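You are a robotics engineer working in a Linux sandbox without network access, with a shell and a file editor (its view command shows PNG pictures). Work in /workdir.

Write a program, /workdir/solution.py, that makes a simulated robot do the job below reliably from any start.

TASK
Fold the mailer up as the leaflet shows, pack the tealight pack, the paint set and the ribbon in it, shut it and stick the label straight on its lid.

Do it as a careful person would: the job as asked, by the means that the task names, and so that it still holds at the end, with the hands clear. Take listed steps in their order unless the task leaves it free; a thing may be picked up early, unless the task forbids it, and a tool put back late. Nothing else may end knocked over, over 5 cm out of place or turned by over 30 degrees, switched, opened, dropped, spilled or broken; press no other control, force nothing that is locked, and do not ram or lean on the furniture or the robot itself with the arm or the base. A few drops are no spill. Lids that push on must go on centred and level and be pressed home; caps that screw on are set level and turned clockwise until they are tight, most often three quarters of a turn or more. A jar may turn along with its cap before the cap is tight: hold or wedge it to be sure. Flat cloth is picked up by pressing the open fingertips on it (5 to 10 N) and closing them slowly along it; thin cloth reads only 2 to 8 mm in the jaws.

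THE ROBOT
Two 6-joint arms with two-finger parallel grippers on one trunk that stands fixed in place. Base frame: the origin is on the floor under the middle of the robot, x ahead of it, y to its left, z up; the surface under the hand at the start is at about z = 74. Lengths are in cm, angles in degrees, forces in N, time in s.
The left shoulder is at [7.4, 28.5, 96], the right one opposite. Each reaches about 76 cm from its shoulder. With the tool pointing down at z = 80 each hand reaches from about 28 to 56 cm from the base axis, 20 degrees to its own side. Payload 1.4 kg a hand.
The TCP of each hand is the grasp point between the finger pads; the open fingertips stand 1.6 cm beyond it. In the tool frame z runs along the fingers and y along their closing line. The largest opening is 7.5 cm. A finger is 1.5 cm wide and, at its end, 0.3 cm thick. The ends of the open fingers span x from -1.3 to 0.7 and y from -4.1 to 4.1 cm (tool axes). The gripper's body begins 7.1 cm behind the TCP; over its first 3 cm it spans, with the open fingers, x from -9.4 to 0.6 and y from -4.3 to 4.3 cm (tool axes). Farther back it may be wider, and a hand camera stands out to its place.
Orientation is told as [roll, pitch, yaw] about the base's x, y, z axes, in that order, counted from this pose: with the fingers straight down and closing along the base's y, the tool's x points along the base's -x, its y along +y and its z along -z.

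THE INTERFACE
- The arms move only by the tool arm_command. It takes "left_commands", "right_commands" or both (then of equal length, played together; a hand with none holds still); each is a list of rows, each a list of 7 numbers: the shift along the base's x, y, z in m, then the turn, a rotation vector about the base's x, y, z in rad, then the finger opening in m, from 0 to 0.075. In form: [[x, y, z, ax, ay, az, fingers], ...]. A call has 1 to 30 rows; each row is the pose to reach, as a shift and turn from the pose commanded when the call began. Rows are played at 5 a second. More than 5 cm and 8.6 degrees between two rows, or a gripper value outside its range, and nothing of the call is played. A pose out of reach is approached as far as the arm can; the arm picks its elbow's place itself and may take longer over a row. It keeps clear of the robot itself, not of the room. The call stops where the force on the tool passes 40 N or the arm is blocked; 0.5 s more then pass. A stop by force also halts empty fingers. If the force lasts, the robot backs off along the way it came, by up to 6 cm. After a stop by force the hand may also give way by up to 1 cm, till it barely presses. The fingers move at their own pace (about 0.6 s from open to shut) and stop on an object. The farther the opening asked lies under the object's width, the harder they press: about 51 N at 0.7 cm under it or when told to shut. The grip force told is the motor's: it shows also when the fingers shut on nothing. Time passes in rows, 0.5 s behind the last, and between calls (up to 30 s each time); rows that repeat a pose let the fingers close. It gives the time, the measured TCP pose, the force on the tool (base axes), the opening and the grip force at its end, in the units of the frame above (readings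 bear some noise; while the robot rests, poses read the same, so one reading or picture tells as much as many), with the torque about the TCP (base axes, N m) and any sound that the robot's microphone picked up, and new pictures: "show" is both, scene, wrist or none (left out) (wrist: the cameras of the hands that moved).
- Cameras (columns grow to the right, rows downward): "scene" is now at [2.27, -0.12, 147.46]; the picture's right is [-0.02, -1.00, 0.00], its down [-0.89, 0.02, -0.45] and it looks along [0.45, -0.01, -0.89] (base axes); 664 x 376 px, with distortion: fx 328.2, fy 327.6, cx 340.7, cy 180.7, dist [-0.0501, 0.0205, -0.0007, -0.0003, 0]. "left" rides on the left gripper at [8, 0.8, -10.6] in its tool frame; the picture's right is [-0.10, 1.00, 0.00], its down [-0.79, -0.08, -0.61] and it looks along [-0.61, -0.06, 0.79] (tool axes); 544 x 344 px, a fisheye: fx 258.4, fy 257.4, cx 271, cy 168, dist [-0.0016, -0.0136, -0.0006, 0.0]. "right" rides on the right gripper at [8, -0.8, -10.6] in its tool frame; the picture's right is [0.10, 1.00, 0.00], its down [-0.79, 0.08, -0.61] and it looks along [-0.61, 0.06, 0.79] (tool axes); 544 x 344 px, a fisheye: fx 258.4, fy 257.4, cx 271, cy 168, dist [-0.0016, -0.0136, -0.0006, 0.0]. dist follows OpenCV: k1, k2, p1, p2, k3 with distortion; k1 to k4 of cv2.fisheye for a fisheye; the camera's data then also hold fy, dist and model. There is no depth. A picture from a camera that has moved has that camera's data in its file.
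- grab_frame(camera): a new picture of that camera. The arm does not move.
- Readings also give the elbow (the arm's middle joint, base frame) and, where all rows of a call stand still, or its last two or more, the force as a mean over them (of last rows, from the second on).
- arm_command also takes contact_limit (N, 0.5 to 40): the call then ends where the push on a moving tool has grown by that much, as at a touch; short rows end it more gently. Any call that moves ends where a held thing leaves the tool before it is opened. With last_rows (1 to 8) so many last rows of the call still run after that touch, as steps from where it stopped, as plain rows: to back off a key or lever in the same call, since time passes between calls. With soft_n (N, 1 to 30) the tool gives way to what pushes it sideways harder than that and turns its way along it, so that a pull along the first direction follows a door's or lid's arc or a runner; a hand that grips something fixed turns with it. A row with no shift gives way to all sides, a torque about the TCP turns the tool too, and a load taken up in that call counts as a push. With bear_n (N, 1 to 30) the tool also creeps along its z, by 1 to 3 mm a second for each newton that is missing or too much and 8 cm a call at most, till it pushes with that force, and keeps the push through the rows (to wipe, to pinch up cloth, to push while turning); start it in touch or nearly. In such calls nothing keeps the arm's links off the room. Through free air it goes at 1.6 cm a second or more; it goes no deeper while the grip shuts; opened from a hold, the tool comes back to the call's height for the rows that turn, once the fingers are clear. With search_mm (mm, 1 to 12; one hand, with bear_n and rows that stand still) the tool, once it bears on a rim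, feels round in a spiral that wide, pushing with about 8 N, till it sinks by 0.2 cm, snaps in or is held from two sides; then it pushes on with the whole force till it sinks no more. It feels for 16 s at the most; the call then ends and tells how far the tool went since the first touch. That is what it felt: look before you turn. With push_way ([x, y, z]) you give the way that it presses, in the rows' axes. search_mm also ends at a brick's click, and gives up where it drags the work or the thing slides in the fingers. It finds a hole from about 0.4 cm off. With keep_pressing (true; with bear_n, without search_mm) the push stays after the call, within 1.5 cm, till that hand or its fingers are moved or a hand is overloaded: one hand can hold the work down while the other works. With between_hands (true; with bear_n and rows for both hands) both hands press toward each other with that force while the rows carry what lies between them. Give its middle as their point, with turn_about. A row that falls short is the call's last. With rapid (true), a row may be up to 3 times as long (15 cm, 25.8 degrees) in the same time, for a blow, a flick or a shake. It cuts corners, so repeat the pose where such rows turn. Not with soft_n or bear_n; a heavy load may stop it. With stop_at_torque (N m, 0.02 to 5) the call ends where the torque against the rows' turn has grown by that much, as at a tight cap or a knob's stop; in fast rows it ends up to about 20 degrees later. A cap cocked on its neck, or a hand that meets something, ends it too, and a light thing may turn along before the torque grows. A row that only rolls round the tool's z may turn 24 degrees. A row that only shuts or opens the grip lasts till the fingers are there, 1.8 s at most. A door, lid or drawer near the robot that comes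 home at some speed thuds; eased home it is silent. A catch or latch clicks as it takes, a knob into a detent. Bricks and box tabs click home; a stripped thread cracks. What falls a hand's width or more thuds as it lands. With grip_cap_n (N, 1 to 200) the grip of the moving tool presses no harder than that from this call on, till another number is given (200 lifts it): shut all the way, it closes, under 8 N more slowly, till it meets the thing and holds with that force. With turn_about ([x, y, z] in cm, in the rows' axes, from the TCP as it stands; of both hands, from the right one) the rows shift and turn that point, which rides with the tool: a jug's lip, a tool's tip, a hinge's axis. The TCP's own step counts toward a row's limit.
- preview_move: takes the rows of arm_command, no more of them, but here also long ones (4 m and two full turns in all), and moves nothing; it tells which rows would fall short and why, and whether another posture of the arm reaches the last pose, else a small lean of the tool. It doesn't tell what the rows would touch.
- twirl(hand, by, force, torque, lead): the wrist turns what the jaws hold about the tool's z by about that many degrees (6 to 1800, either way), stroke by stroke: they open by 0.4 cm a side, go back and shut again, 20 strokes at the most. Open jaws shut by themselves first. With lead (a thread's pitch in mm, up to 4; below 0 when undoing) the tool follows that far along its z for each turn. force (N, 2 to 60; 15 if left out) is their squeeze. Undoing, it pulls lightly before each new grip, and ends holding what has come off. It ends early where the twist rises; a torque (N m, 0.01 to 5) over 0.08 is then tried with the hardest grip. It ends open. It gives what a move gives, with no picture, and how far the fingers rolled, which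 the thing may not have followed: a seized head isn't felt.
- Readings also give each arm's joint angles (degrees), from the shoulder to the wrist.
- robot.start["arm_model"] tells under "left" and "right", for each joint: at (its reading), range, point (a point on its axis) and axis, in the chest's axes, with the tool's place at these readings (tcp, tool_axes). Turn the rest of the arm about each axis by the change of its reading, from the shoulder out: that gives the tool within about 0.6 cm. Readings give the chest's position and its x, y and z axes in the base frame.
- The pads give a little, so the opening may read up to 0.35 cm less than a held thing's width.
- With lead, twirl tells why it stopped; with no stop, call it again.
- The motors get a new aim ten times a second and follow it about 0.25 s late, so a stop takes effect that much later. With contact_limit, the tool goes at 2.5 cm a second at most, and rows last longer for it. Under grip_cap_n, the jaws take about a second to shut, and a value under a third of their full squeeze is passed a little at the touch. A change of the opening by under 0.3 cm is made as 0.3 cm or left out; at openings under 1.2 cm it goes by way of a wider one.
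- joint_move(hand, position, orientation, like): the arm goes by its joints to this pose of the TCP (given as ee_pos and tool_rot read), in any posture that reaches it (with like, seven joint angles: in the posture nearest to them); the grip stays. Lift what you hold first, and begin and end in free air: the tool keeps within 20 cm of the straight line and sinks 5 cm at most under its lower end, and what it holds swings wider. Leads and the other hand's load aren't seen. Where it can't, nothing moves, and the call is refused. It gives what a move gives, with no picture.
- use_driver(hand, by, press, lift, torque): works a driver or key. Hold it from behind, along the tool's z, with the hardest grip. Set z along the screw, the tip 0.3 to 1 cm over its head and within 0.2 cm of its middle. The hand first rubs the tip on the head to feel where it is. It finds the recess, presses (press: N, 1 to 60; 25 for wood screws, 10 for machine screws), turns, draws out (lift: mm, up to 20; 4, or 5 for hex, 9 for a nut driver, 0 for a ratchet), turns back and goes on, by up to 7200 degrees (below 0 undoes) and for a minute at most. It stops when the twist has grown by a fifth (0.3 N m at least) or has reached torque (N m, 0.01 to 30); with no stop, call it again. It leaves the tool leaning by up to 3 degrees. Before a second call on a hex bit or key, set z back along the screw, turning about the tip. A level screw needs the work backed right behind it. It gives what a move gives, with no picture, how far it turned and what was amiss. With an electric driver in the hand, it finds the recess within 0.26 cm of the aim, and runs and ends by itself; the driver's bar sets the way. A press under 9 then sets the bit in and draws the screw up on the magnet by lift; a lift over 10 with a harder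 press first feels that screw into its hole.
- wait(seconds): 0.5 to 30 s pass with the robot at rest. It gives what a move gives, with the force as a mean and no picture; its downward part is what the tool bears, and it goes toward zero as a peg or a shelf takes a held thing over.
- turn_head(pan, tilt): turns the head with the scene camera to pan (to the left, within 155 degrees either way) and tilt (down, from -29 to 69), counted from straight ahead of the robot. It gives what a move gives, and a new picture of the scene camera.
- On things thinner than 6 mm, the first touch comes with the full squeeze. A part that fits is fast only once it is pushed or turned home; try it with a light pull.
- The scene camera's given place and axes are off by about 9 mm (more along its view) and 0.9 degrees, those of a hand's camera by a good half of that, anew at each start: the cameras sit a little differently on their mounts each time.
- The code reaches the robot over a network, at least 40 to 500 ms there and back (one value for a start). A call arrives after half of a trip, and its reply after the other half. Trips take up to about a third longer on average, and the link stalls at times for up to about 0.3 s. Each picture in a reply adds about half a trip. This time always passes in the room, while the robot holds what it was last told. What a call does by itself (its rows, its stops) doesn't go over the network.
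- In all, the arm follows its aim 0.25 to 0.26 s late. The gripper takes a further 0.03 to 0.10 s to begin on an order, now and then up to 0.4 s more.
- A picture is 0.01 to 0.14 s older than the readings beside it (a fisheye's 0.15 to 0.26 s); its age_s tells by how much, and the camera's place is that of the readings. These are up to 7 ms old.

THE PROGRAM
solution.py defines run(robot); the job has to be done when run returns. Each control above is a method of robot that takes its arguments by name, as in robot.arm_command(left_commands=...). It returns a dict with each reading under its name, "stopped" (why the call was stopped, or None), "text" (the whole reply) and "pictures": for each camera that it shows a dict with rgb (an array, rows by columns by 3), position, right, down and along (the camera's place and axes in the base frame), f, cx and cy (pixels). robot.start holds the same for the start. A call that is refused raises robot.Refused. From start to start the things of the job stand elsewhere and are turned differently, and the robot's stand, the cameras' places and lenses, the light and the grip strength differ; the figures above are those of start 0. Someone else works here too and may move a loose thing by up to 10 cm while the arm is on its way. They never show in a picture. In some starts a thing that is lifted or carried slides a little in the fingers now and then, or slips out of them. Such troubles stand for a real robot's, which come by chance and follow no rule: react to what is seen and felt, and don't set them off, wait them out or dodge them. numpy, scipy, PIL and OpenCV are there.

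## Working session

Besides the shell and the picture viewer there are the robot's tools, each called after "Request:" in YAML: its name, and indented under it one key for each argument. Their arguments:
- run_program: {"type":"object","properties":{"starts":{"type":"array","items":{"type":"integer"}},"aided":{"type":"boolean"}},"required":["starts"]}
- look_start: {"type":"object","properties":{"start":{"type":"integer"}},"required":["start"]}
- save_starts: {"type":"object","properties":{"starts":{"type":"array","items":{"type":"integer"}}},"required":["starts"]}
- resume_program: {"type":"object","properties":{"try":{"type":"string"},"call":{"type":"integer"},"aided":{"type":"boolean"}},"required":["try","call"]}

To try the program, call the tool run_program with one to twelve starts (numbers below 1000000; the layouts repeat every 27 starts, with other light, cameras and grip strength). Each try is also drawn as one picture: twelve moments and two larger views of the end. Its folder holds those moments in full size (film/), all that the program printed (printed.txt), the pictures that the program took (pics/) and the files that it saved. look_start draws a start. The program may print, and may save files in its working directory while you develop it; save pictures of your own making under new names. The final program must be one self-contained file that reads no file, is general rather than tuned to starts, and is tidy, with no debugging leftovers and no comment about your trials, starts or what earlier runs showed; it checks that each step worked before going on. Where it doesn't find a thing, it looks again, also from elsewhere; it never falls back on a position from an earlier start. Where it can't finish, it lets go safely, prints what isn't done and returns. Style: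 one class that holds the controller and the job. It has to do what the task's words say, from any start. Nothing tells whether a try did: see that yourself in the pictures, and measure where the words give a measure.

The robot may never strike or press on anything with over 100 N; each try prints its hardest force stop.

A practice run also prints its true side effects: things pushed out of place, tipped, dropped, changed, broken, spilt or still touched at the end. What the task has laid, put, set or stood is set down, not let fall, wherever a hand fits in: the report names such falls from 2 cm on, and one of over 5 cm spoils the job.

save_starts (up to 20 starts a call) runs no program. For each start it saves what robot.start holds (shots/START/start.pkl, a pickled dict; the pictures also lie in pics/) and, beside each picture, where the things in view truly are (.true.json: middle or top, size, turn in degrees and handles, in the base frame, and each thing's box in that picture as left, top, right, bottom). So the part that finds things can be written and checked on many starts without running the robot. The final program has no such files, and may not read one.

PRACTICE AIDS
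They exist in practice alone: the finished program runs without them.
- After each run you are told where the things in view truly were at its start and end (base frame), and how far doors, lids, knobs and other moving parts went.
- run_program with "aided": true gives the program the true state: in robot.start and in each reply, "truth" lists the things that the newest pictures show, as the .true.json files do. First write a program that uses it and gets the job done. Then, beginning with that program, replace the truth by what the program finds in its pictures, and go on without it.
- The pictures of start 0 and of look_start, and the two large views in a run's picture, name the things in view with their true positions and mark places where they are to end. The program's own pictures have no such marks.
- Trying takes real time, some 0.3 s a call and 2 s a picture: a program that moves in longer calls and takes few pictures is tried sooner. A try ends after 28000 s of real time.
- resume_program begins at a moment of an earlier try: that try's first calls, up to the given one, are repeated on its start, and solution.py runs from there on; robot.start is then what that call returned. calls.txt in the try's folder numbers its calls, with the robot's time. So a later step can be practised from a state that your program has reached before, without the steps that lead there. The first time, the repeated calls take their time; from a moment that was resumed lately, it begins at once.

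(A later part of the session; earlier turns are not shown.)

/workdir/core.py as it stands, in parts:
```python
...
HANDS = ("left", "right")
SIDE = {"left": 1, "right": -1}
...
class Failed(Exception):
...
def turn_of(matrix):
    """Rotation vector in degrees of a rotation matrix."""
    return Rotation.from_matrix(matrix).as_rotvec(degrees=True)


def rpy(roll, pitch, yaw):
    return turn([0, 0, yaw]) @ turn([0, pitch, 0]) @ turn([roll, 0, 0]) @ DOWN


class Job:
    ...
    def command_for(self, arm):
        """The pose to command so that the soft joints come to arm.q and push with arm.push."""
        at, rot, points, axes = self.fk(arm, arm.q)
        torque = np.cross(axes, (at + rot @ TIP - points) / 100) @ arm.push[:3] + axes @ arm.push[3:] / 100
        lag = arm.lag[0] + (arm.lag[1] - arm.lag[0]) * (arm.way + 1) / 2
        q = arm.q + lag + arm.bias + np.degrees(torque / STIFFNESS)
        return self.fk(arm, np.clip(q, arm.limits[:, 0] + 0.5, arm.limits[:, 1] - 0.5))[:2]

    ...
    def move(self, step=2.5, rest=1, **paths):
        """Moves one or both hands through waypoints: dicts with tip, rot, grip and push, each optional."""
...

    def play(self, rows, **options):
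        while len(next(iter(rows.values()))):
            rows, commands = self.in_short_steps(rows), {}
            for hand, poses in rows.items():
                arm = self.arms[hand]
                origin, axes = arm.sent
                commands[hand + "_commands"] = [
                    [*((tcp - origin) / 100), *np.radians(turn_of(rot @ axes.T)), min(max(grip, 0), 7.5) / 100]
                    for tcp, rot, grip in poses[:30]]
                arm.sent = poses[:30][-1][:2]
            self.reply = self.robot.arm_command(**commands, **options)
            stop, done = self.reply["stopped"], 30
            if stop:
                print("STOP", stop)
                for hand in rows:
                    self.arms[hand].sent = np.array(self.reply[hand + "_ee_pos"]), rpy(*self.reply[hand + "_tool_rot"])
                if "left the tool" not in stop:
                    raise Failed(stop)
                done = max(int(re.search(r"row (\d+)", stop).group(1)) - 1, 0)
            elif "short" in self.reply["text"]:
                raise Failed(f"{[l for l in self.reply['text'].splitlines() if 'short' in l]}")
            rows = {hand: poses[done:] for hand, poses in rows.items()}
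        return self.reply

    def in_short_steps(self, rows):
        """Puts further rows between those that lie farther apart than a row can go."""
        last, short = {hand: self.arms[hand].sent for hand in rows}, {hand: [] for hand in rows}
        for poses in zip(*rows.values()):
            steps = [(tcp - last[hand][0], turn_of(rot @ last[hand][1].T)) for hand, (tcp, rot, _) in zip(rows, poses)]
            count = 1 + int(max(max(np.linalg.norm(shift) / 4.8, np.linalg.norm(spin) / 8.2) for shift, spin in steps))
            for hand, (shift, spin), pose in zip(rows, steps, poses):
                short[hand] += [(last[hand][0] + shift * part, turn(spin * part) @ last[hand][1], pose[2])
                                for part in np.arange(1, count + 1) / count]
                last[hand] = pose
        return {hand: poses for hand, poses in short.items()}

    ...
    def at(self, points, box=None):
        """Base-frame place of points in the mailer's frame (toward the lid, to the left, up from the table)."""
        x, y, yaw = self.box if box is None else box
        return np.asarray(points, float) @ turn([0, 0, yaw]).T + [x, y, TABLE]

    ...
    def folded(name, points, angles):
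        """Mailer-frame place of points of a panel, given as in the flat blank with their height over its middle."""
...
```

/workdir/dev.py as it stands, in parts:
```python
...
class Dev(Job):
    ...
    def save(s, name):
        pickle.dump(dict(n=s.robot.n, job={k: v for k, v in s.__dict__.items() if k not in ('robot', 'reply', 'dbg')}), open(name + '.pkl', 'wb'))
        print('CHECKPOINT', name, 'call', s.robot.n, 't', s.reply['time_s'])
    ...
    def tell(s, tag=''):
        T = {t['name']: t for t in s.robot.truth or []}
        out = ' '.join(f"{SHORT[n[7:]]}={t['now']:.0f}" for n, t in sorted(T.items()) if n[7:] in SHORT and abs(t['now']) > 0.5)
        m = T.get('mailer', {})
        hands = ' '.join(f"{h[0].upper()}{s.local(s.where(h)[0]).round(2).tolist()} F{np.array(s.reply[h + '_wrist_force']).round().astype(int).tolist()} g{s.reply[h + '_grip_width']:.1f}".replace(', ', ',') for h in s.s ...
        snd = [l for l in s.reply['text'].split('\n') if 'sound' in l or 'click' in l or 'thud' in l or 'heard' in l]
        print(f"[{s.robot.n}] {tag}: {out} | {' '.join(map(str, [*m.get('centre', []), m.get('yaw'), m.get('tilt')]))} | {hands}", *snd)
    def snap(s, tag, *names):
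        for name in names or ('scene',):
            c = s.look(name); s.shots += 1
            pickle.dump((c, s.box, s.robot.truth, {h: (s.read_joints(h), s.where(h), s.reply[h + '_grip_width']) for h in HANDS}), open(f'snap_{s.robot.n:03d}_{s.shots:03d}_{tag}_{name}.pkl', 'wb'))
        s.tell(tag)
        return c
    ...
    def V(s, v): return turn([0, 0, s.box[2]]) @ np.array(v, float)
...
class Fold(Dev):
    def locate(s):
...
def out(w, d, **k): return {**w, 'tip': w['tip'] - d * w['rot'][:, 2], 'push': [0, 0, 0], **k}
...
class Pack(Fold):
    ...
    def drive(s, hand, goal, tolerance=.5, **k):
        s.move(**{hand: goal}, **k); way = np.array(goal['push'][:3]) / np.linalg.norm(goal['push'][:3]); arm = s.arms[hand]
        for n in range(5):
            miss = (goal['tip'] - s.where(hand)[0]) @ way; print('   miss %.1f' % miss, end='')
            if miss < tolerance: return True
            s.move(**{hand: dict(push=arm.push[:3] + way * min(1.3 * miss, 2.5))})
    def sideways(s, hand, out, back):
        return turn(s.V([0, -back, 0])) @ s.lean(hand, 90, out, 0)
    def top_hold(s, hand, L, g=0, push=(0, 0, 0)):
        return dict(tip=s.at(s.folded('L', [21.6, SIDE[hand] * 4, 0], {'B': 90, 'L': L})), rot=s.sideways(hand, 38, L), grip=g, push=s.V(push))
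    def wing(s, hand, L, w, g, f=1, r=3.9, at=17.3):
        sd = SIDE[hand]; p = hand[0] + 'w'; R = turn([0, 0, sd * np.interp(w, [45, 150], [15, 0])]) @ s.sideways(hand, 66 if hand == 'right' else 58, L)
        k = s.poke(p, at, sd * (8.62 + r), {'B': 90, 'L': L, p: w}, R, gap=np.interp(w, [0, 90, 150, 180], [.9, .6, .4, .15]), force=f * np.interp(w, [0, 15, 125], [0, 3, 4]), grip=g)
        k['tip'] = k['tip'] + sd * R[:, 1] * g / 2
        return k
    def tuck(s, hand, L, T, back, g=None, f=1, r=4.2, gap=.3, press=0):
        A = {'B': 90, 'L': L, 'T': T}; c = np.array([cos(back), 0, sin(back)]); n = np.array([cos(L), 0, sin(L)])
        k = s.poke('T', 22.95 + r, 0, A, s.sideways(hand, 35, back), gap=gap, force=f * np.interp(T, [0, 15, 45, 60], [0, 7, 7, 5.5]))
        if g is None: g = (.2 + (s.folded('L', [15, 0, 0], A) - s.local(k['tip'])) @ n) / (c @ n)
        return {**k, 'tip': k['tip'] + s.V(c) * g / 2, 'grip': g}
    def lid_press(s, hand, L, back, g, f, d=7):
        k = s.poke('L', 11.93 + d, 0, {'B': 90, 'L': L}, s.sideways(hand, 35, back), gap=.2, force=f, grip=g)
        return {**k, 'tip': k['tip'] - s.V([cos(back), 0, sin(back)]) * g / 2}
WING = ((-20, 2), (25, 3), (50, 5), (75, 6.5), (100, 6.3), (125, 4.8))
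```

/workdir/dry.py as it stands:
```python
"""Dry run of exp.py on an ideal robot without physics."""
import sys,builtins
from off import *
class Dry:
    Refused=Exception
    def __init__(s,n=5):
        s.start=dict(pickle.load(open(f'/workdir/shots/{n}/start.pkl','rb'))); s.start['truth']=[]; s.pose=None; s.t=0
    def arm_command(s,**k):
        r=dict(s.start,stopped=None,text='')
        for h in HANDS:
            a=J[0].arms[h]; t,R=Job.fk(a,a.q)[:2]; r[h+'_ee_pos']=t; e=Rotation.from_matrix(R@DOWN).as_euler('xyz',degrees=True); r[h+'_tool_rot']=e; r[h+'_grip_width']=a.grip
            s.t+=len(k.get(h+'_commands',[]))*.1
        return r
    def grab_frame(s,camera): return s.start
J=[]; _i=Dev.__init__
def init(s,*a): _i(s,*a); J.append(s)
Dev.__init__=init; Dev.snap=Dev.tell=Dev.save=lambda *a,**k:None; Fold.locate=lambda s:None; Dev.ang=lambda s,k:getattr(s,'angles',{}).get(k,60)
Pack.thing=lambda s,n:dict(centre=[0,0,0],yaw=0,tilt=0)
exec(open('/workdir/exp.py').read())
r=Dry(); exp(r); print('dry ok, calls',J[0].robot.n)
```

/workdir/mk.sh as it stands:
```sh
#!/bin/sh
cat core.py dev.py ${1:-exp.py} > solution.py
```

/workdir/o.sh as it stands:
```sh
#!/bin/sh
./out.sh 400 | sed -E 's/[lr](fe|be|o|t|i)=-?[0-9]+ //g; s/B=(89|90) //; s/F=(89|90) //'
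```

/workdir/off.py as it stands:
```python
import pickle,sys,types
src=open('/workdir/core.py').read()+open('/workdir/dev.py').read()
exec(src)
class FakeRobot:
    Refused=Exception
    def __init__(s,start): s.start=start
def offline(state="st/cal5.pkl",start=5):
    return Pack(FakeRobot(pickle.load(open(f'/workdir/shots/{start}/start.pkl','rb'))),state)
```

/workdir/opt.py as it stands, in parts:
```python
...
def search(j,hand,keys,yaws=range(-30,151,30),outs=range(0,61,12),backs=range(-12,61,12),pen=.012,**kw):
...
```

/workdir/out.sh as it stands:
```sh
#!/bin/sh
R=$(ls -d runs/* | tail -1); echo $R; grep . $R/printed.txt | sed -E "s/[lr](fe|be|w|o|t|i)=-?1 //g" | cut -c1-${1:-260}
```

View /workdir/start0/pics/000_scene.png

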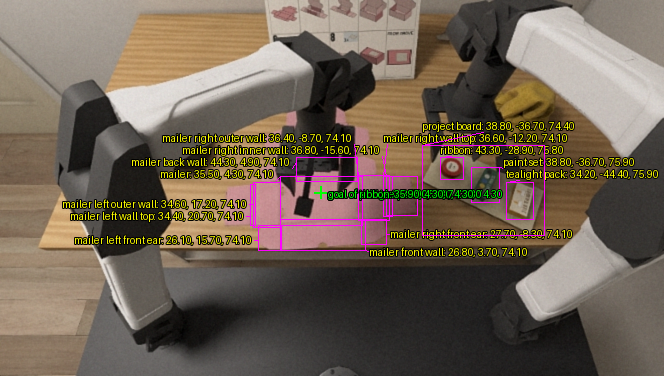

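```bash
cd /workdir && python3 - <<'E'
s=open('core.py').read()
old=s[s.index("    def play(self"):s.index("    def in_short_steps")]
new='''    def play(self, rows, **options):
        while len(next(iter(rows.values()))):
            rows, commands = self.in_short_steps(rows), {}
            for hand, poses in rows.items():
                arm = self.arms[hand]
                origin, axes = arm.sent
                commands[hand + "_commands"] = [
                    [*((tcp - origin) / 100), *np.radians(turn_of(rot @ axes.T)), min(max(grip, 0), 7.5) / 100]
                    for tcp, rot, grip in poses[:30]]
                arm.sent = poses[:30][-1][:2]
            self.reply = self.robot.arm_command(**commands, **options)
            stop, done, options = self.reply["stopped"], 30, {k: v for k, v in options.items() if k != "grip_cap_n"}
            if stop:
                print("STOP", stop)
                for hand, arm in self.arms.items():
                    arm.sent = np.array(self.reply[hand + "_ee_pos"]), rpy(*self.reply[hand + "_tool_rot"])
                    rows.setdefault(hand, [(*self.command_for(arm), arm.grip)] * len(poses))
                if "left the tool" not in stop:
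                    raise Failed(stop)
                done = max(int(re.search(r"row (\\d+)", stop).group(1)) - 1, 0)
            elif "short" in self.reply["text"]:
                raise Failed(f"{[l for l in self.reply['text'].splitlines() if 'short' in l]}")
            rows = {hand: poses[done:] for hand, poses in rows.items()}
        return self.reply

'''
open('core.py','w').write(s.replace(old,new))
E
cat > exp.py <<'E'
def exp(robot):
    j = Pack(robot, '/workdir/st/behindT.pkl'); j.show = ['left']; j.box = np.array([40.8, -6.3, -3.5])
    side = lambda h, w, d, **k: dict(w, tip=w['tip'] + j.V([0, d * SIDE[h], 0]), **k)
    def release(h, L): j.move(**{h: [j.wing(h, L, 125, 4.4, 0), j.wing(h, L, 100, 6, 0), j.wing(h, L, 60, 6.5, 0), side(h, j.wing(h, L, 60, 6.5, 0), 3)]})
    for T in (20, 45, 75, 90): j.drive('left', j.tuck('left', 30, T, 0, 5.8)); j.tell('T%d' % T)
    for T, r in ((105, 3.6), (118, 3.2), (130, 3)): j.move(left={**j.tuck('left', 30, T, 0, r=r), 'push': [0, 0, -10]}, rest=2); j.tell('V%d' % T)
    j.move(left=j.tuck('left', 30, 130, 0, f=0, r=3), rest=2); j.tell('V'); j.save('vee')
    release('right', 30); j.snap('released', 'right')
    for L in (45, 55, 62, 68, 74): j.move(left=j.tuck('left', L, 130, L - 30, f=0, r=3), rest=2); j.tell('L%d' % L)
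    j.snap('in', 'scene', 'right'); j.save('tucked')
    for L, b, g, f, d in ((74, 35, 5, 2, 8), (77, 15, 7.5, 3, 8), (85, 5, 7.5, 6, 8), (90, 5, 7.5, 10, 8), (90, 5, 7.5, 18, 8)): j.move(left=j.lid_press('left', L, b, g, f, d), rest=2); j.tell('P%d' % L)
    w = j.lid_press('left', 90, 5, 7.5, 0); j.move(left=[w, out(w, 12)], rest=5); j.snap('off', 'scene', 'right'); j.save('shut')
E
python3 dry.py && ./mk.sh
```

```text
   miss 0.0   miss 0.0   miss 0.0   miss 0.0dry ok, calls 334
```

Request:
resume_program:
  try: "049_start5"
  call: 314
  aided: true

```text
start 5: the program ran to its end; ended at 685 s after 27 calls; force stops 0; side effects: none; picture: runs/051_start5/film.png
truly, at the start (base frame, cm): mailer middle [42.6, -3.6, 74.1], turned -86.0 degrees; tealight pack middle [42.2, -40.5, 75.9], turned -73.0 degrees; mailer inside top [43.0, -3.6, 74.3], turned -86.0 degrees; paint set middle [50.9, -38.3, 75.9], turned -80.0 degrees; ribbon middle [59.6, -36.1, 75.8], turned -76.0 degrees; label middle [54.5, 31.0, 81.5], turned -90.0 degrees; mailer left front ear middle [33.0, 7.7, 74.1], turned to -0.0 degrees (shut 90.0, open 0.0); mailer front wall middle [33.8, -4.3, 74.1], turned to -0.0 degrees (shut 90.0, open 0.0); mailer left outer wall middle [41.6, 9.4, 74.1], turned to -0.0 degrees (shut 90.0, open 0.0); mailer left wall top middle [41.3, 12.8, 74.1], turned to 0.0 degrees (shut 90.0, open 0.0); mailer left inner wall middle [41.0, 16.3, 74.1], turned to 0.0 degrees (shut 90.0, open 0.0); mailer left back ear middle [50.3, 9.0, 74.1], turned to 0.0 degrees (shut 90.0, open 0.0); mailer right front ear middle [34.9, -16.2, 74.1], turned to -0.0 degrees (shut 90.0, open 0.0); mailer back wall middle [51.4, -2.9, 74.1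], turned to -0.0 degrees (shut 90.0, open 0.0); mailer right outer wall middle [43.6, -16.6, 74.1], turned to -0.0 degrees (shut 90.0, open 0.0); mailer right wall top middle [43.8, -20.0, 74.1], turned to 0.0 degrees (shut 90.0, open 0.0)
truly, at the end (base frame, cm): mailer middle [43.8, -7.0, 74.1], turned -92.0 degrees; tealight pack middle [44.2, -1.5, 75.3], turned -1.0 degrees; paint set middle [43.4, -12.8, 75.3], turned -3.0 degrees; ribbon middle [43.1, -7.2, 75.2], turned -72.0 degrees; mailer right wall top middle [43.5, -16.5, 80.5], turned to 81.1 degrees (shut 90.0, open 0.0); mailer right lid wing middle [43.2, -15.2, 81.8], turned to 102.5 degrees (shut 90.0, open 0.0); mailer tuck flap middle [37.6, -6.8, 86.1], turned to 48.4 degrees (shut 90.0, open 0.0); mailer right outer wall middle [43.4, -16.8, 77.3], turned to 89.6 degrees (shut 90.0, open 0.0); mailer left lid wing middle [43.7, 1.8, 81.7], turned to 89.0 degrees (shut 90.0, open 0.0); mailer left wall top middle [44.1, 2.5, 80.5], turned to 87.1 degrees (shut 90.0, open 0.0); mailer lid middle [44.8, -7.0, 83.6], turned to 53.8 degrees (shut 90.0, open 0.0); mailer left outer wall middle [44.1, 2.9, 77.3], turned to 89.6 degrees (shut 90.0, open 0.0); mailer front wall middle [38.2, -6.8, 77.3], turned to 90.9 degrees (shut 90.0, open 0.0); project board middle [50.9, -38.3, 74.4], turned -76.0 degrees; label feeder middle [59.5, 31.0, 77.7], turned -90.0 degrees
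truly, parts that move: mailer left front ear turns from 90 (shut) to 0 (open) degrees: -0 at the start, -0 to -0 on the way, -0 at the end; mailer front wall turns from 90 (shut) to 0 (open) degrees: -0 at the start, -0 to 91.2 on the way, 90.9 at the end; mailer left outer wall turns from 90 (shut) to 0 (open) degrees: -0 at the start, -0 to 89.6 on the way, 89.6 at the end; mailer left wall top turns from 90 (shut) to 0 (open) degrees: 0 at the start, 0 to 87.2 on the way, 87.1 at the end; mailer left inner wall turns from 90 (shut) to 0 (open) degrees: 0 at the start, 0 to 92.2 on the way, 92.2 at the end; mailer left back ear turns from 90 (shut) to 0 (open) degrees: 0 at the start, 0 to 0 on the way, 0 at the end; mailer right front ear turns from 90 (shut) to 0 (open) degrees: -0 at the start, -0 to -0 on the way, -0 at the end; mailer back wall turns from 90 (shut) to 0 (open) degrees: -0 at the start, -0 to 91.2 on the way, 90.8 at the end
```

```bash
cd /workdir && ./o.sh
```

```text
runs/051_start5
   miss -1.0[315] T20: B=91 lw=86 L=30 rw=172 T=25 | 40.7 -6.2 74.1 -93.0 0 | L[-0.74,0.46,18.22] F[4,-1,3] g5.9
   miss -0.9[316] T45: B=91 lw=86 L=30 rw=172 T=53 | 40.7 -6.2 74.1 -93.0 0 | L[-1.27,0.48,16.52] F[3,-1,6] g6.0
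   miss -0.2[317] T75: B=91 lw=86 L=30 rw=172 T=76 | 40.7 -6.2 74.1 -93.0 0 | L[-1.05,0.59,15.03] F[-1,1,7] g6.0
   miss 0.6   miss 0.4[319] T90: B=91 lw=86 L=30 rw=172 T=81 | 40.8 -6.2 74.2 -93.0 0 | L[-0.71,0.82,14.71] F[-2,2,10] g5.7
[320] V105: B=91 lw=86 L=30 rw=172 T=90 | 41.0 -6.2 74.1 -94.0 0 | L[-1.21,0.67,14.01] F[0,2,12] g4.4
[321] V118: B=91 lw=86 L=30 rw=172 T=97 | 41.0 -6.2 74.1 -95.0 0 | L[-0.95,0.76,13.93] F[-3,2,12] g3.8
STOP stopped in row 3 (left hand): the held thing left the tool; the commanded pose is now the measured one
[323] V130: B=91 lw=86 L=31 rw=172 T=104 | 41.0 -6.1 74.2 -95.0 0 | L[-0.7,0.7,14.0] F[-2,2,15] g3.0
[324] V: B=91 lw=86 L=31 rw=172 T=104 | 41.0 -6.1 74.2 -95.0 0 | L[-0.62,0.58,14.26] F[-2,4,6] g3.0
CHECKPOINT vee call 324 t 658.6
[326] released: B=91 lw=86 L=31 rw=103 T=104 | 41.3 -6.3 74.1 -95.0 0 | L[-0.35,0.36,14.33] F[-2,3,5] g3.0
[327] L45: lw=88 L=49 rw=103 T=102 | 42.8 -7.3 74.1 -95.0 0 | L[-1.06,-0.45,12.17] F[0,0,2] g3.0
[328] L55: lw=88 L=59 rw=103 T=99 | 43.0 -7.4 74.1 -95.0 0 | L[-1.83,-0.47,10.7] F[-1,0,2] g3.0
[329] L62: lw=89 L=67 rw=103 T=81 | 43.9 -7.5 74.1 -95.0 0 | L[-2.16,-0.48,9.67] F[0,-1,2] g3.0
[330] L68: lw=89 L=72 rw=103 T=76 | 44.1 -7.6 74.1 -95.0 0 | L[-2.41,-0.45,8.88] F[0,0,2] g3.0
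[331] L74: lw=89 L=77 rw=103 T=73 | 44.4 -7.6 74.1 -96.0 0 | L[-2.57,-0.38,7.91] F[0,0,2] g3.0
[333] in: lw=89 L=77 rw=103 T=73 | 44.4 -7.6 74.1 -96.0 0 | L[-2.57,-0.38,7.91] F[0,0,2] g3.0
CHECKPOINT tucked call 333 t 669.6
[334] P74: lw=89 L=83 rw=103 T=60 | 43.6 -7.1 74.1 -92.0 0 | L[-4.33,0.09,6.47] F[0,-1,0] g5.0
[335] P77: lw=89 L=84 rw=103 T=58 | 43.5 -7.0 74.1 -92.0 0 | L[-5.85,0.41,6.61] F[0,0,2] g7.5
[336] P85: F=91 lw=89 L=86 rw=103 T=49 | 43.5 -7.0 74.1 -92.0 0 | L[-5.96,0.45,6.79] F[-2,2,9] g7.5
[337] P90: F=91 lw=89 L=87 rw=103 T=40 | 43.5 -7.0 74.1 -92.0 0 | L[-6.0,0.49,6.49] F[-3,3,16] g7.5
[338] P90: F=91 lw=89 L=87 rw=103 T=33 | 43.5 -7.0 74.1 -92.0 0 | L[-6.37,0.78,5.99] F[-5,3,23] g7.5
[341] off: F=91 lw=89 L=54 rw=102 T=48 | 43.8 -7.0 74.1 -92.0 0 | L[-6.34,7.17,15.4] F[0,0,-1] g7.5
CHECKPOINT shut call 341 t 683.9
```

```bash
cd /workdir && cat > exp.py <<'E'
def exp(robot):
    j = Pack(robot, '/workdir/st/behindT.pkl'); j.show = ['left']; j.box = np.array([40.8, -6.3, -3.5])
    side = lambda h, w, d, **k: dict(w, tip=w['tip'] + j.V([0, d * SIDE[h], 0]), **k)
    def release(h, L): j.move(**{h: [j.wing(h, L, 125, 4.4, 0), j.wing(h, L, 100, 6, 0), j.wing(h, L, 60, 6.5, 0), side(h, j.wing(h, L, 60, 6.5, 0), 3)]})
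    for T in (20, 45, 75, 90): j.drive('left', j.tuck('left', 30, T, 0, 5.8)); j.tell('T%d' % T)
    for T, r, b in ((105, 3.6, 0), (125, 2.6, 5), (150, 2.2, 15)): j.move(left={**j.tuck('left', 30, T, b, r=r), 'push': [0, 0, -10]}, rest=2); j.tell('V%d' % T)
    j.move(left={**j.tuck('left', 30, 172, 20, r=2.2), 'grip': 0, 'push': [0, 0, -4]}, rest=2); j.tell('flat')
    j.move(left=[j.tuck('left', 30, 150, 15, r=2.2, f=0), j.tuck('left', 30, 100, 0, r=2.6, f=0)], rest=2); j.tell('open')
    for T, r in ((100, 4), (112, 4), (125, 4)): j.drive('left', {**j.tuck('left', 30, T, 0, r=r), 'push': [0, 0, -3]}, rest=2); j.tell('V%d' % T)
    j.move(left=j.tuck('left', 30, 125, 0, f=0, r=4), rest=2); j.tell('V'); j.save('vee')
    release('right', 30); j.snap('released', 'right')
    for L in (45, 55, 62, 68, 74): j.move(left=j.tuck('left', L, 125, L - 30, f=0, r=4), rest=2); j.tell('L%d' % L)
    j.snap('in', 'scene', 'right'); j.save('tucked')
    for L, b, g, f, d in ((74, 35, 5, 2, 8), (77, 15, 7.5, 3, 8), (85, 5, 7.5, 6, 8), (90, 5, 7.5, 10, 8), (90, 5, 7.5, 18, 8)): j.move(left=j.lid_press('left', L, b, g, f, d), rest=2); j.tell('P%d' % L)
    w = j.lid_press('left', 90, 5, 7.5, 0); j.move(left=[w, out(w, 12)], rest=5); j.snap('off', 'scene', 'right'); j.save('shut')
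E
python3 dry.py && ./mk.sh
```

```text
   miss 0.0   miss 0.0   miss 0.0   miss 0.0   miss 0.0   miss 0.0   miss 0.0dry ok, calls 339
```

Request:
resume_program:
  try: "049_start5"
  call: 314
  aided: true

```text
start 5: the program ran to its end; ended at 692 s after 31 calls; force stops 0; side effects: none; picture: runs/052_start5/film.png
truly, at the start (base frame, cm): mailer middle [42.6, -3.6, 74.1], turned -86.0 degrees; tealight pack middle [42.2, -40.5, 75.9], turned -73.0 degrees; mailer inside top [43.0, -3.6, 74.3], turned -86.0 degrees; paint set middle [50.9, -38.3, 75.9], turned -80.0 degrees; ribbon middle [59.6, -36.1, 75.8], turned -76.0 degrees; label middle [54.5, 31.0, 81.5], turned -90.0 degrees; mailer left front ear middle [33.0, 7.7, 74.1], turned to -0.0 degrees (shut 90.0, open 0.0); mailer front wall middle [33.8, -4.3, 74.1], turned to -0.0 degrees (shut 90.0, open 0.0); mailer left outer wall middle [41.6, 9.4, 74.1], turned to -0.0 degrees (shut 90.0, open 0.0); mailer left wall top middle [41.3, 12.8, 74.1], turned to 0.0 degrees (shut 90.0, open 0.0); mailer left inner wall middle [41.0, 16.3, 74.1], turned to 0.0 degrees (shut 90.0, open 0.0); mailer left back ear middle [50.3, 9.0, 74.1], turned to 0.0 degrees (shut 90.0, open 0.0); mailer right front ear middle [34.9, -16.2, 74.1], turned to -0.0 degrees (shut 90.0, open 0.0); mailer back wall middle [51.4, -2.9, 74.1], turned to -0.0 degrees (shut 90.0, open 0.0); mailer right outer wall middle [43.6, -16.6, 74.1], turned to -0.0 degrees (shut 90.0, open 0.0); mailer right wall top middle [43.8, -20.0, 74.1], turned to 0.0 degrees (shut 90.0, open 0.0)
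truly, at the end (base frame, cm): mailer middle [41.2, -6.4, 74.1], turned -94.0 degrees; tealight pack middle [42.1, -1.0, 75.3], turned -3.0 degrees; mailer inside top [41.6, -6.4, 74.3], turned -94.0 degrees; paint set middle [40.7, -12.1, 75.3], turned -7.0 degrees; ribbon middle [40.8, -6.8, 75.2], turned -74.0 degrees; mailer right wall top middle [40.5, -15.9, 80.5], turned to 81.1 degrees (shut 90.0, open 0.0); mailer right lid wing middle [40.4, -14.5, 79.3], turned to 104.9 degrees (shut 90.0, open 0.0); mailer right outer wall middle [40.5, -16.2, 77.3], turned to 89.6 degrees (shut 90.0, open 0.0); mailer right inner wall middle [40.6, -15.5, 77.5], turned to 98.2 degrees (shut 90.0, open 0.0); mailer left wall top middle [41.9, 3.1, 80.5], turned to 87.1 degrees (shut 90.0, open 0.0); mailer left lid wing middle [41.6, 2.3, 79.2], turned to 88.8 degrees (shut 90.0, open 0.0); mailer tuck flap middle [36.0, -6.0, 79.8], turned to 98.3 degrees (shut 90.0, open 0.0); mailer lid middle [41.5, -6.4, 81.5], turned to 79.0 degrees (shut 90.0, open 0.0); mailer left outer wall middle [41.9, 3.4, 77.3], turned to 89.6 degrees (shut 90.0, open 0.0); mailer front wall middle [35.6, -6.0, 77.3], turned to 89.5 degrees (shut 90.0, open 0.0); project board middle [50.9, -38.3, 74.4], turned -76.0 degrees
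truly, parts that move: mailer left front ear turns from 90 (shut) to 0 (open) degrees: -0 at the start, -0 to -0 on the way, -0 at the end; mailer front wall turns from 90 (shut) to 0 (open) degrees: -0 at the start, -0 to 89.5 on the way, 89.5 at the end; mailer left outer wall turns from 90 (shut) to 0 (open) degrees: -0 at the start, -0 to 89.6 on the way, 89.6 at the end; mailer left wall top turns from 90 (shut) to 0 (open) degrees: 0 at the start, 0 to 87.2 on the way, 87.1 at the end; mailer left inner wall turns from 90 (shut) to 0 (open) degrees: 0 at the start, 0 to 92.2 on the way, 92.2 at the end; mailer left back ear turns from 90 (shut) to 0 (open) degrees: 0 at the start, 0 to 0 on the way, 0 at the end; mailer right front ear turns from 90 (shut) to 0 (open) degrees: -0 at the start, -0 to -0 on the way, -0 at the end; mailer back wall turns from 90 (shut) to 0 (open) degrees: -0 at the start, -0 to 91.2 on the way, 91.2 at the end
```

```bash
cd /workdir && ./o.sh
```

```text
runs/052_start5
   miss -1.0[315] T20: B=91 lw=86 L=30 rw=172 T=25 | 40.7 -6.2 74.1 -93.0 0 | L[-0.74,0.46,18.22] F[4,-1,3] g5.9
   miss -0.9[316] T45: B=91 lw=86 L=30 rw=172 T=53 | 40.7 -6.2 74.1 -93.0 0 | L[-1.27,0.48,16.52] F[3,-1,6] g6.0
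   miss -0.2[317] T75: B=91 lw=86 L=30 rw=172 T=76 | 40.7 -6.2 74.1 -93.0 0 | L[-1.05,0.59,15.03] F[-1,1,7] g6.0
   miss 0.6   miss 0.4[319] T90: B=91 lw=86 L=30 rw=172 T=81 | 40.8 -6.2 74.2 -93.0 0 | L[-0.71,0.82,14.71] F[-2,2,10] g5.7
[320] V105: B=91 lw=86 L=30 rw=172 T=90 | 41.0 -6.2 74.1 -94.0 0 | L[-1.21,0.67,14.01] F[0,2,12] g4.4
[321] V125: B=91 lw=86 L=31 rw=172 T=107 | 40.9 -6.1 74.1 -95.0 0 | L[-0.83,0.71,14.11] F[0,1,12] g2.9
[322] V150: lw=86 L=31 rw=172 T=121 | 40.7 -5.9 74.2 -97.0 0 | L[-0.83,0.83,14.26] F[-2,2,14] g2.0
[323] flat: lw=86 L=32 rw=172 T=135 | 40.8 -5.8 74.2 -99.0 0 | L[-0.28,0.88,14.38] F[-2,3,10] g1.4
[324] open: lw=86 L=29 rw=172 T=95 | 40.9 -5.9 74.1 -99.0 0 | L[-0.57,0.08,14.92] F[-1,2,1] g3.2
   miss 0.1[325] V100: lw=86 L=29 rw=172 T=100 | 40.9 -5.9 74.1 -99.0 0 | L[-0.85,0.09,13.79] F[0,0,2] g4.8
   miss 0.2[326] V112: lw=86 L=29 rw=172 T=110 | 40.9 -5.9 74.1 -99.0 0 | L[-0.36,0.11,13.28] F[-2,0,2] g4.5
   miss 0.4[327] V125: B=91 lw=86 L=29 rw=172 T=120 | 40.9 -5.9 74.1 -98.0 0 | L[0.07,0.03,12.87] F[-2,0,3] g4.2
[328] V: B=91 lw=86 L=29 rw=172 T=120 | 40.9 -5.9 74.1 -98.0 0 | L[0.1,-0.02,12.96] F[-2,3,2] g4.2
CHECKPOINT vee call 328 t 665.7
[330] released: B=91 lw=86 L=28 rw=132 T=120 | 41.0 -5.9 74.1 -98.0 0 | L[0.11,-0.08,13.0] F[-3,2,2] g4.2
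[331] L45: B=91 lw=87 L=37 rw=132 T=120 | 41.4 -6.3 74.1 -98.0 0 | L[-0.93,-0.5,12.08] F[0,0,3] g4.2
[332] L55: B=91 lw=88 L=46 rw=131 T=120 | 41.9 -6.6 74.1 -97.0 0 | L[-1.29,-0.78,10.98] F[0,0,2] g4.2
[333] L62: B=91 lw=88 L=53 rw=131 T=120 | 42.2 -6.7 74.1 -97.0 0 | L[-1.55,-0.86,10.05] F[0,0,1] g4.2
[334] L68: B=91 lw=88 L=58 rw=129 T=119 | 42.3 -6.8 74.1 -96.0 0 | L[-1.8,-0.86,9.28] F[0,0,3] g4.2
[335] L74: lw=88 L=65 rw=127 T=118 | 42.6 -6.8 74.1 -96.0 0 | L[-1.93,-0.89,8.37] F[0,0,2] g4.2
[337] in: lw=88 L=65 rw=127 T=118 | 42.6 -6.8 74.1 -96.0 0 | L[-1.93,-0.89,8.37] F[0,0,2] g4.2
CHECKPOINT tucked call 337 t 676.6
[338] P74: lw=89 L=72 rw=103 T=103 | 41.3 -6.3 74.1 -94.0 0 | L[-4.07,-0.32,7.63] F[0,0,1] g5.0
[339] P77: lw=89 L=77 rw=103 T=100 | 41.0 -6.2 74.1 -94.0 0 | L[-5.77,0.08,7.39] F[0,0,2] g7.5
[340] P85: lw=89 L=78 rw=103 T=100 | 41.0 -6.2 74.1 -94.0 0 | L[-5.86,0.1,7.71] F[-2,3,8] g7.5
[341] P90: lw=89 L=78 rw=104 T=99 | 41.0 -6.2 74.1 -94.0 0 | L[-5.89,0.12,7.5] F[-4,4,19] g7.5
[342] P90: lw=89 L=79 rw=105 T=99 | 41.0 -6.2 74.1 -94.0 0 | L[-6.29,0.55,6.72] F[-4,3,23] g7.5
[345] off: lw=89 L=79 rw=105 T=98 | 41.2 -6.4 74.1 -94.0 0 | L[-6.26,6.96,16.02] F[-1,0,-1] g7.5
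CHECKPOINT shut call 345 t 691.2
```

```bash
cd /workdir && cat > exp.py <<'E'
def exp(robot):
    j = Pack(robot, '/workdir/st/packed.pkl'); j.show = HANDS; j.locate(); print(j.box)
    side = lambda h, w, d, **k: dict(w, tip=w['tip'] + j.V([0, d * SIDE[h], 0]), **k)
    def release(h, L): j.move(**{h: [j.wing(h, L, 125, 4.4, 0), j.wing(h, L, 100, 6, 0), j.wing(h, L, 60, 6.5, 0), side(h, j.wing(h, L, 60, 6.5, 0), 3)]})
    for h, o in (HANDS, HANDS[::-1]):
        w = j.top_hold(o, -8 if h == 'left' else 5, 7); r = j.wing(h, 5, -20, 2, 0)
        j.move(**{o: [side(o, w, 13, free=1), w]}); j.move(**{o: [j.top_hold(o, 5, 5), j.top_hold(o, 5, push=(0, 0, -5))]}, rest=3, grip_cap_n=200); j.tell('top')
        if h == 'right':
            w = j.top_hold(h, 5, 7); j.move(**{h: w}, rest=2); j.move(**{h: side(h, w, 13)})
        j.move(**{h: [side(h, r, 6, free=h == 'left'), r]})
        for w, g in WING[1:]: j.drive(h, j.wing(h, 5, w, g))
        j.tell('w')
        if h == 'left': j.move(**{h: j.wing(h, 5, 180, 0, f=0, r=2.4)}, rest=3); j.tell('squeezed'); release(h, 5); j.tell('released')
    H = lambda L, P=4, **k: {**j.wing('right', L, 155, 1.3, f=0, r=2.4), 'push': [0, 0, -P], **k}
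    j.move(right=H(5, 0), rest=2); j.tell('half')
    w = j.top_hold('left', 5, 6); t = j.tuck('left', 30, -20, 0, 5.8, 0)
    j.move(right=H(5), left=w, rest=2); j.move(left=side('left', w, 8)); j.move(right=[H(30), {}], left=[side('left', t, 12), t]); j.tell('behind T'); j.save('behindT2')
    j.show = ['left']
    for T in (20, 45, 75, 90): j.drive('left', j.tuck('left', 30, T, 0, 5.8)); j.tell('T%d' % T)
    for T, r, b in ((105, 3.6, 0), (125, 2.6, 5), (150, 2.2, 15)): j.move(left={**j.tuck('left', 30, T, b, r=r), 'push': [0, 0, -10]}, rest=2); j.tell('V%d' % T)
    j.move(left=[j.tuck('left', 30, 150, 15, r=2.2, f=0), j.tuck('left', 30, 100, 0, r=2.6, f=0)], rest=2); j.tell('open')
    j.drive('left', {**j.tuck('left', 30, 100, 0, r=4), 'push': [0, 0, -3]}, rest=2); j.tell('V')
    release('right', 30); j.snap('released', 'right')
    for T, r in ((112, 4), (125, 4)): j.move(left={**j.tuck('left', 30, T, 0, r=r), 'push': [0, 0, -1]}, rest=2); j.tell('V%d' % T)
    j.save('vee')
    for L in (45, 55, 62, 68, 74): j.move(left=j.tuck('left', L, 125, L - 30, f=0, r=4), rest=2); j.tell('L%d' % L)
    j.snap('in', 'scene', 'right'); j.save('tucked')
    for L, b, g, f, d in ((74, 35, 5, 2, 8), (77, 15, 7.5, 3, 8), (85, 5, 7.5, 6, 8), (90, 5, 7.5, 10, 8), (90, 5, 7.5, 18, 8)): j.move(left=j.lid_press('left', L, b, g, f, d), rest=2); j.tell('P%d' % L)
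    w = j.lid_press('left', 90, 5, 7.5, 0); j.move(left=[w, out(w, 12)], rest=5); j.snap('off', 'scene', 'right'); j.save('shut')
E
python3 dry.py && ./mk.sh
```

```text
[40.37 -6.05 -0.57]
   miss 0.0   miss -0.0   miss 0.0   miss 0.0   miss 0.0   miss -0.0   miss -0.0   miss -0.0   miss 0.0   miss 0.0   miss 0.0   miss -0.0   miss -0.0   miss 0.0   miss 0.0dry ok, calls 337
```

Request:
resume_program:
  try: "048_start5"
  call: 290
  aided: true

```text
start 5: the program ran to its end; ended at 691 s after 54 calls; force stops 0; side effects: none; picture: runs/053_start5/film.png
truly, at the start (base frame, cm): mailer middle [42.6, -3.6, 74.1], turned -86.0 degrees; tealight pack middle [42.2, -40.5, 75.9], turned -73.0 degrees; mailer inside top [43.0, -3.6, 74.3], turned -86.0 degrees; paint set middle [50.9, -38.3, 75.9], turned -80.0 degrees; ribbon middle [59.6, -36.1, 75.8], turned -76.0 degrees; label middle [54.5, 31.0, 81.5], turned -90.0 degrees; mailer left front ear middle [33.0, 7.7, 74.1], turned to -0.0 degrees (shut 90.0, open 0.0); mailer front wall middle [33.8, -4.3, 74.1], turned to -0.0 degrees (shut 90.0, open 0.0); mailer left outer wall middle [41.6, 9.4, 74.1], turned to -0.0 degrees (shut 90.0, open 0.0); mailer left wall top middle [41.3, 12.8, 74.1], turned to 0.0 degrees (shut 90.0, open 0.0); mailer left inner wall middle [41.0, 16.3, 74.1], turned to 0.0 degrees (shut 90.0, open 0.0); mailer left back ear middle [50.3, 9.0, 74.1], turned to 0.0 degrees (shut 90.0, open 0.0); mailer right front ear middle [34.9, -16.2, 74.1], turned to -0.0 degrees (shut 90.0, open 0.0); mailer back wall middle [51.4, -2.9, 74.1], turned to -0.0 degrees (shut 90.0, open 0.0); mailer right outer wall middle [43.6, -16.6, 74.1], turned to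 -0.0 degrees (shut 90.0, open 0.0); mailer right wall top middle [43.8, -20.0, 74.1], turned to 0.0 degrees (shut 90.0, open 0.0)
truly, at the end (base frame, cm): mailer middle [36.8, -10.3, 74.2], turned -69.0 degrees; tealight pack middle [35.3, -4.4, 75.3], turned 22.0 degrees; mailer inside top [37.2, -10.2, 74.3], turned -69.0 degrees; paint set middle [39.0, -15.5, 75.3], turned 20.0 degrees; ribbon middle [36.6, -10.3, 75.2], turned -48.0 degrees; label middle [54.5, 31.0, 81.5], turned -90.0 degrees; mailer right lid wing middle [42.2, -17.3, 85.7], turned to 95.9 degrees (shut 90.0, open 0.0); mailer left lid wing middle [35.8, -0.7, 85.7], turned to 74.0 degrees (shut 90.0, open 0.0); mailer right wall top middle [40.2, -19.2, 80.5], turned to 81.1 degrees (shut 90.0, open 0.0); mailer right outer wall middle [40.3, -19.5, 77.3], turned to 89.6 degrees (shut 90.0, open 0.0); mailer right inner wall middle [40.1, -18.8, 77.5], turned to 98.2 degrees (shut 90.0, open 0.0); mailer left wall top middle [33.3, -1.4, 80.4], turned to 94.9 degrees (shut 90.0, open 0.0); mailer tuck flap middle [38.9, -9.5, 93.4], turned to 34.5 degrees (shut 90.0, open 0.0); mailer lid middle [41.3, -8.6, 85.9], turned to 5.9 degrees (shut 90.0, open 0.0); mailer left outer wall middle [33.2, -1.1, 77.3], turned to 89.6 degrees (shut 90.0, open 0.0); mailer left inner wall middle [33.5, -1.7, 77.3], turned to 85.3 degrees (shut 90.0, open 0.0)
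truly, parts that move: mailer left front ear turns from 90 (shut) to 0 (open) degrees: -0 at the start, -0 to -0 on the way, -0 at the end; mailer front wall turns from 90 (shut) to 0 (open) degrees: -0 at the start, -0 to 89.5 on the way, 89.5 at the end; mailer left outer wall turns from 90 (shut) to 0 (open) degrees: -0 at the start, -0 to 89.6 on the way, 89.6 at the end; mailer left wall top turns from 90 (shut) to 0 (open) degrees: 0 at the start, 0 to 95.4 on the way, 94.9 at the end; mailer left inner wall turns from 90 (shut) to 0 (open) degrees: 0 at the start, 0 to 92.2 on the way, 85.3 at the end; mailer left back ear turns from 90 (shut) to 0 (open) degrees: 0 at the start, 0 to 0 on the way, 0 at the end; mailer right front ear turns from 90 (shut) to 0 (open) degrees: -0 at the start, -0 to -0 on the way, -0 at the end; mailer back wall turns from 90 (shut) to 0 (open) degrees: -0 at the start, -0 to 91.2 on the way, 91.2 at the end
```

```bash
cd /workdir && ./o.sh | sed -E 's/( +miss -?[0-9.]+)+//'
```

```text
runs/053_start5
[40.37 -6.05 -0.57]
[292] top: B=91 L=2 rw=8 T=1 | 40.2 -6.5 74.1 -92.0 0 | L[-10.78,48.0,22.2] F[0,0,0] g3.0 R[4.48,-4.62,15.58] F[1,0,4] g0.2
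[298] w: B=91 lw=129 L=2 rw=8 | 39.9 -6.7 74.1 -91.0 0 | L[4.61,6.8,12.09] F[-2,2,0] g4.8 R[4.28,-4.74,15.57] F[0,-1,2] g0.2
[299] squeezed: B=91 lw=172 L=3 rw=8 | 40.3 -6.9 74.2 -90.0 0 | L[4.54,6.64,11.82] F[-3,3,1] g0.4 R[4.52,-4.84,15.6] F[1,-2,1] g0.2
[300] released: B=91 lw=94 L=3 rw=8 | 40.3 -6.8 74.1 -91.0 0 | L[5.26,14.87,11.68] F[0,-1,0] g6.5 R[4.47,-4.85,15.6] F[0,-1,3] g0.2
[302] top: B=91 lw=94 L=3 rw=8 | 40.3 -6.8 74.1 -91.0 0 | L[4.44,4.18,15.22] F[-1,1,4] g0.2 R[4.49,-4.83,15.58] F[1,-1,2] g0.2
[310] w: B=91 lw=94 L=2 rw=144 | 39.9 -6.7 74.1 -91.0 0 | L[4.23,4.3,15.21] F[0,1,4] g0.2 R[4.66,-6.5,12.35] F[-2,-2,0] g4.8
[311] half: B=91 lw=94 L=2 rw=160 | 40.1 -6.7 74.1 -91.0 0 | L[4.31,4.31,15.22] F[1,2,2] g0.2 R[4.3,-6.58,12.06] F[-2,0,1] g1.3
[314] behind T: B=91 lw=74 L=19 rw=167 T=1 | 40.3 -8.3 74.2 -100.0 0 | L[3.83,5.76,20.42] F[1,13,5] g5.7 R[2.63,-8.16,9.94] F[-1,-6,2] g1.3
CHECKPOINT behindT2 call 314 t 643.1
[315] T20: B=91 lw=74 L=21 rw=168 T=2 | 38.6 -8.6 74.2 -90.0 1 | L[-3.8,1.73,17.47] F[0,0,1] g5.7
[316] T45: B=91 lw=74 L=22 rw=169 T=2 | 38.5 -8.6 74.2 -90.0 0 | L[-3.69,1.47,16.97] F[-1,1,10] g5.7
[317] T75: B=91 lw=74 L=22 rw=168 T=4 | 38.8 -8.7 74.2 -92.0 0 | L[-1.47,1.36,13.05] F[1,1,3] g5.7
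[318] T90: B=91 lw=74 L=21 rw=168 T=2 | 39.0 -8.7 74.2 -94.0 0 | L[-0.1,1.36,13.04] F[-1,1,4] g5.7
[319] V105: B=91 lw=74 L=22 rw=168 T=1 | 38.8 -8.7 74.2 -92.0 0 | L[-0.76,1.31,12.73] F[-1,2,10] g4.4
[320] V125: B=91 lw=74 L=22 rw=172 T=-8 | 38.0 -8.8 74.2 -88.0 0 | L[-0.65,1.16,13.16] F[-1,2,10] g3.4
STOP stopped in row 4 (right hand): the held thing left the tool; the commanded pose is now the measured one
[322] V150: B=91 lw=74 L=22 rw=171 T=-3 | 37.9 -8.7 74.2 -87.0 0 | L[-0.08,1.12,13.46] F[0,1,11] g3.4
[323] open: B=91 lw=74 L=22 rw=172 T=-11 | 37.8 -8.7 74.3 -87.0 1 | L[-1.6,1.26,13.35] F[-4,4,-1] g3.5
STOP stopped in row 2 (right hand): the held thing left the tool; the commanded pose is now the measured one
[325] V: B=91 lw=74 L=21 rw=171 T=2 | 37.9 -8.8 74.2 -88.0 0 | L[-1.82,0.92,13.11] F[-1,1,6] g4.9
[327] released: lw=74 L=14 rw=89 T=4 | 38.7 -9.9 74.2 -79.0 0 | L[-0.79,0.14,13.27] F[0,0,4] g4.9
[328] V112: B=91 lw=74 L=13 rw=89 T=3 | 38.8 -10.3 74.2 -79.0 0 | L[-0.24,-0.15,13.39] F[-2,2,2] g4.6
[329] V125: B=91 lw=74 L=12 rw=89 T=3 | 38.9 -10.4 74.2 -78.0 0 | L[0.34,-0.3,13.44] F[-2,2,4] g4.2
CHECKPOINT vee call 329 t 666.5
[330] L45: B=91 lw=74 L=22 rw=89 T=5 | 38.9 -10.5 74.1 -78.0 0 | L[-0.16,-1.27,13.5] F[0,1,6] g4.2
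[331] L55: B=91 lw=74 L=22 rw=89 T=15 | 39.0 -11.0 74.1 -78.0 0 | L[0.59,-1.99,14.14] F[0,1,8] g4.2
[332] L62: B=91 lw=74 L=22 rw=90 T=23 | 39.1 -11.3 74.2 -78.0 0 | L[1.03,-2.51,14.7] F[0,2,11] g4.2
[333] L68: B=91 lw=74 L=22 rw=90 T=43 | 39.1 -11.3 74.2 -78.0 0 | L[0.91,-2.59,14.51] F[-2,3,12] g4.3
[334] L74: B=91 lw=73 L=22 rw=91 T=56 | 39.3 -11.4 74.2 -76.0 0 | L[0.94,-2.68,14.6] F[-1,3,16] g4.5
[336] in: B=91 lw=73 L=22 rw=91 T=56 | 39.3 -11.4 74.2 -76.0 0 | L[0.94,-2.68,14.6] F[-1,3,16] g4.5
CHECKPOINT tucked call 336 t 675.1
[337] P74: lw=73 L=22 rw=92 T=66 | 39.3 -11.3 74.2 -76.0 1 | L[-1.19,-2.13,11.98] F[2,0,8] g5.0
[338] P77: lw=72 L=22 rw=93 T=52 | 38.8 -11.6 74.2 -73.0 0 | L[-3.44,-1.45,9.97] F[0,1,5] g7.5
[339] P85: lw=72 L=22 rw=93 T=56 | 38.6 -11.6 74.1 -73.0 0 | L[-3.5,-0.96,9.1] F[0,1,9] g7.5
[340] P90: lw=72 L=22 rw=93 T=56 | 38.6 -11.6 74.1 -73.0 0 | L[-3.58,-0.99,8.94] F[-2,2,18] g7.5
[341] P90: lw=72 L=22 rw=93 T=57 | 38.6 -11.7 74.1 -73.0 0 | L[-4.03,-0.64,8.07] F[-1,2,24] g7.5
[344] off: lw=74 L=6 rw=96 T=34 | 36.8 -10.3 74.2 -69.0 0 | L[-5.86,6.6,16.13] F[0,-2,-1] g7.5
CHECKPOINT shut call 344 t 690.1
```

```bash
cd /workdir && cat > exp.py <<'E'
def exp(robot):
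    j = Pack(robot, '/workdir/st/packed.pkl'); j.show = HANDS; j.locate(); print(j.box)
    side = lambda h, w, d, **k: dict(w, tip=w['tip'] + j.V([0, d * SIDE[h], 0]), **k)
    def release(h, L): j.move(**{h: [j.wing(h, L, 125, 4.4, 0), j.wing(h, L, 100, 6, 0), j.wing(h, L, 60, 6.5, 0), side(h, j.wing(h, L, 60, 6.5, 0), 3)]})
    def H(L, g=0, P=6): return dict(tip=j.at(j.folded('L', [16.5, -7.3, 0], {'B': 90, 'L': L})), rot=j.sideways('right', 60, L), grip=g, push=[0, 0, -P])
    w = H(0, 7, 0); r = j.wing('left', 5, -30, 2, 0)
    j.move(right=[side('right', w, 11, free=1), w], left=[side('left', r, 6, free=1)]); j.move(right=[H(3, 5, 0), H(5, 0, 0)], rest=3, grip_cap_n=200); j.move(right=H(5), left=r); j.tell('held')
    for w, g in WING[1:]: j.drive('left', j.wing('left', 5, w, g)); j.tell('w%d' % w)
    j.move(left=j.wing('left', 5, 180, 0, f=0, r=2.4), rest=3); j.tell('squeezed'); release('left', 5); j.tell('released')
    t = j.tuck('left', 30, -35, 0, 5.8, 0)
    j.move(right=[H(30), {}], left=[side('left', t, 13), t]); j.tell('behind T'); j.save('behindT2')
    j.show = ['left']
    for T in (20, 45, 75, 90): j.drive('left', j.tuck('left', 30, T, 0, 5.8)); j.tell('T%d' % T)
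    for T, r, b in ((105, 3.6, 0), (125, 2.6, 5), (150, 2.2, 15)): j.move(left={**j.tuck('left', 30, T, b, r=r), 'push': [0, 0, -10]}, rest=2); j.tell('V%d' % T)
    j.move(left=[j.tuck('left', 30, 150, 15, r=2.2, f=0), j.tuck('left', 30, 105, 0, r=2.6, f=0)], rest=2); j.tell('open')
    j.move(left=[{**j.tuck('left', 30, T, b, r=4), 'push': [0, 0, -3]} for T, b in ((100, 0), (125, 5), (150, 20))], rest=2); j.tell('deep')
    def G(L, g=0, P=6): return dict(tip=j.at(j.folded('L', [19.4, 0, .3], {'B': 90, 'L': L})), rot=j.sideways('left', 35, L - 4), grip=g, push=[0, 0, -P])
    j.move(left=G(30, P=3), rest=2); j.tell('flat'); j.show = HANDS
    j.move(left=G(12), right=H(12, P=2)); j.tell('up'); j.save('flatT')
    w = H(12, 5, 0); r = j.wing('right', 12, -30, 2, 0)
    j.move(right=w, rest=2); j.move(right=[side('right', w, 9), side('right', r, 4), r]); j.tell('behind w')
    for w, g in WING[1:4]: j.drive('right', j.wing('right', 12, w, g)); j.tell('w%d' % w)
    j.move(left=[j.tuck('left', 12, 150, 5, r=3.6, f=0), j.tuck('left', 12, 125, 0, r=3.6, f=0), j.tuck('left', 12, 95, 0, r=3.8, f=0)], rest=2); j.tell('T open')
    for w, g in WING[4:]: j.drive('right', j.wing('right', 12, w, g)); j.tell('w%d' % w)
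    j.move(right=j.wing('right', 12, 180, 0, f=0, r=2.4), rest=3); j.tell('squeezed'); release('right', 12); j.snap('released', 'right'); j.show = ['left']
    j.move(left=j.tuck('left', 30, 125, 0, f=0, r=4), rest=2); j.tell('V'); j.save('vee')
    for L in (45, 55, 62, 68, 74): j.move(left=j.tuck('left', L, 125, L - 30, f=0, r=4), rest=2); j.tell('L%d' % L)
    j.snap('in', 'scene', 'right'); j.save('tucked')
    for L, b, g, f, d in ((74, 35, 5, 2, 8), (77, 15, 7.5, 3, 8), (85, 5, 7.5, 6, 8), (90, 5, 7.5, 10, 8), (90, 5, 7.5, 18, 8)): j.move(left=j.lid_press('left', L, b, g, f, d), rest=2); j.tell('P%d' % L)
    w = j.lid_press('left', 90, 5, 7.5, 0); j.move(left=[w, out(w, 12)], rest=5); j.snap('off', 'scene', 'right'); j.save('shut')
E
python3 dry.py
```

```text
[40.37 -6.05 -0.57]
   miss 0.0   miss -0.0   miss 0.0   miss 0.0   miss 0.0   miss 0.0   miss -0.0   miss 0.0   miss 0.0   miss 0.0   miss 0.0   miss -0.0   miss -0.0   miss 0.0dry ok, calls 334
```

```bash
cd /workdir && ./mk.sh
```

```text
(no output)
```

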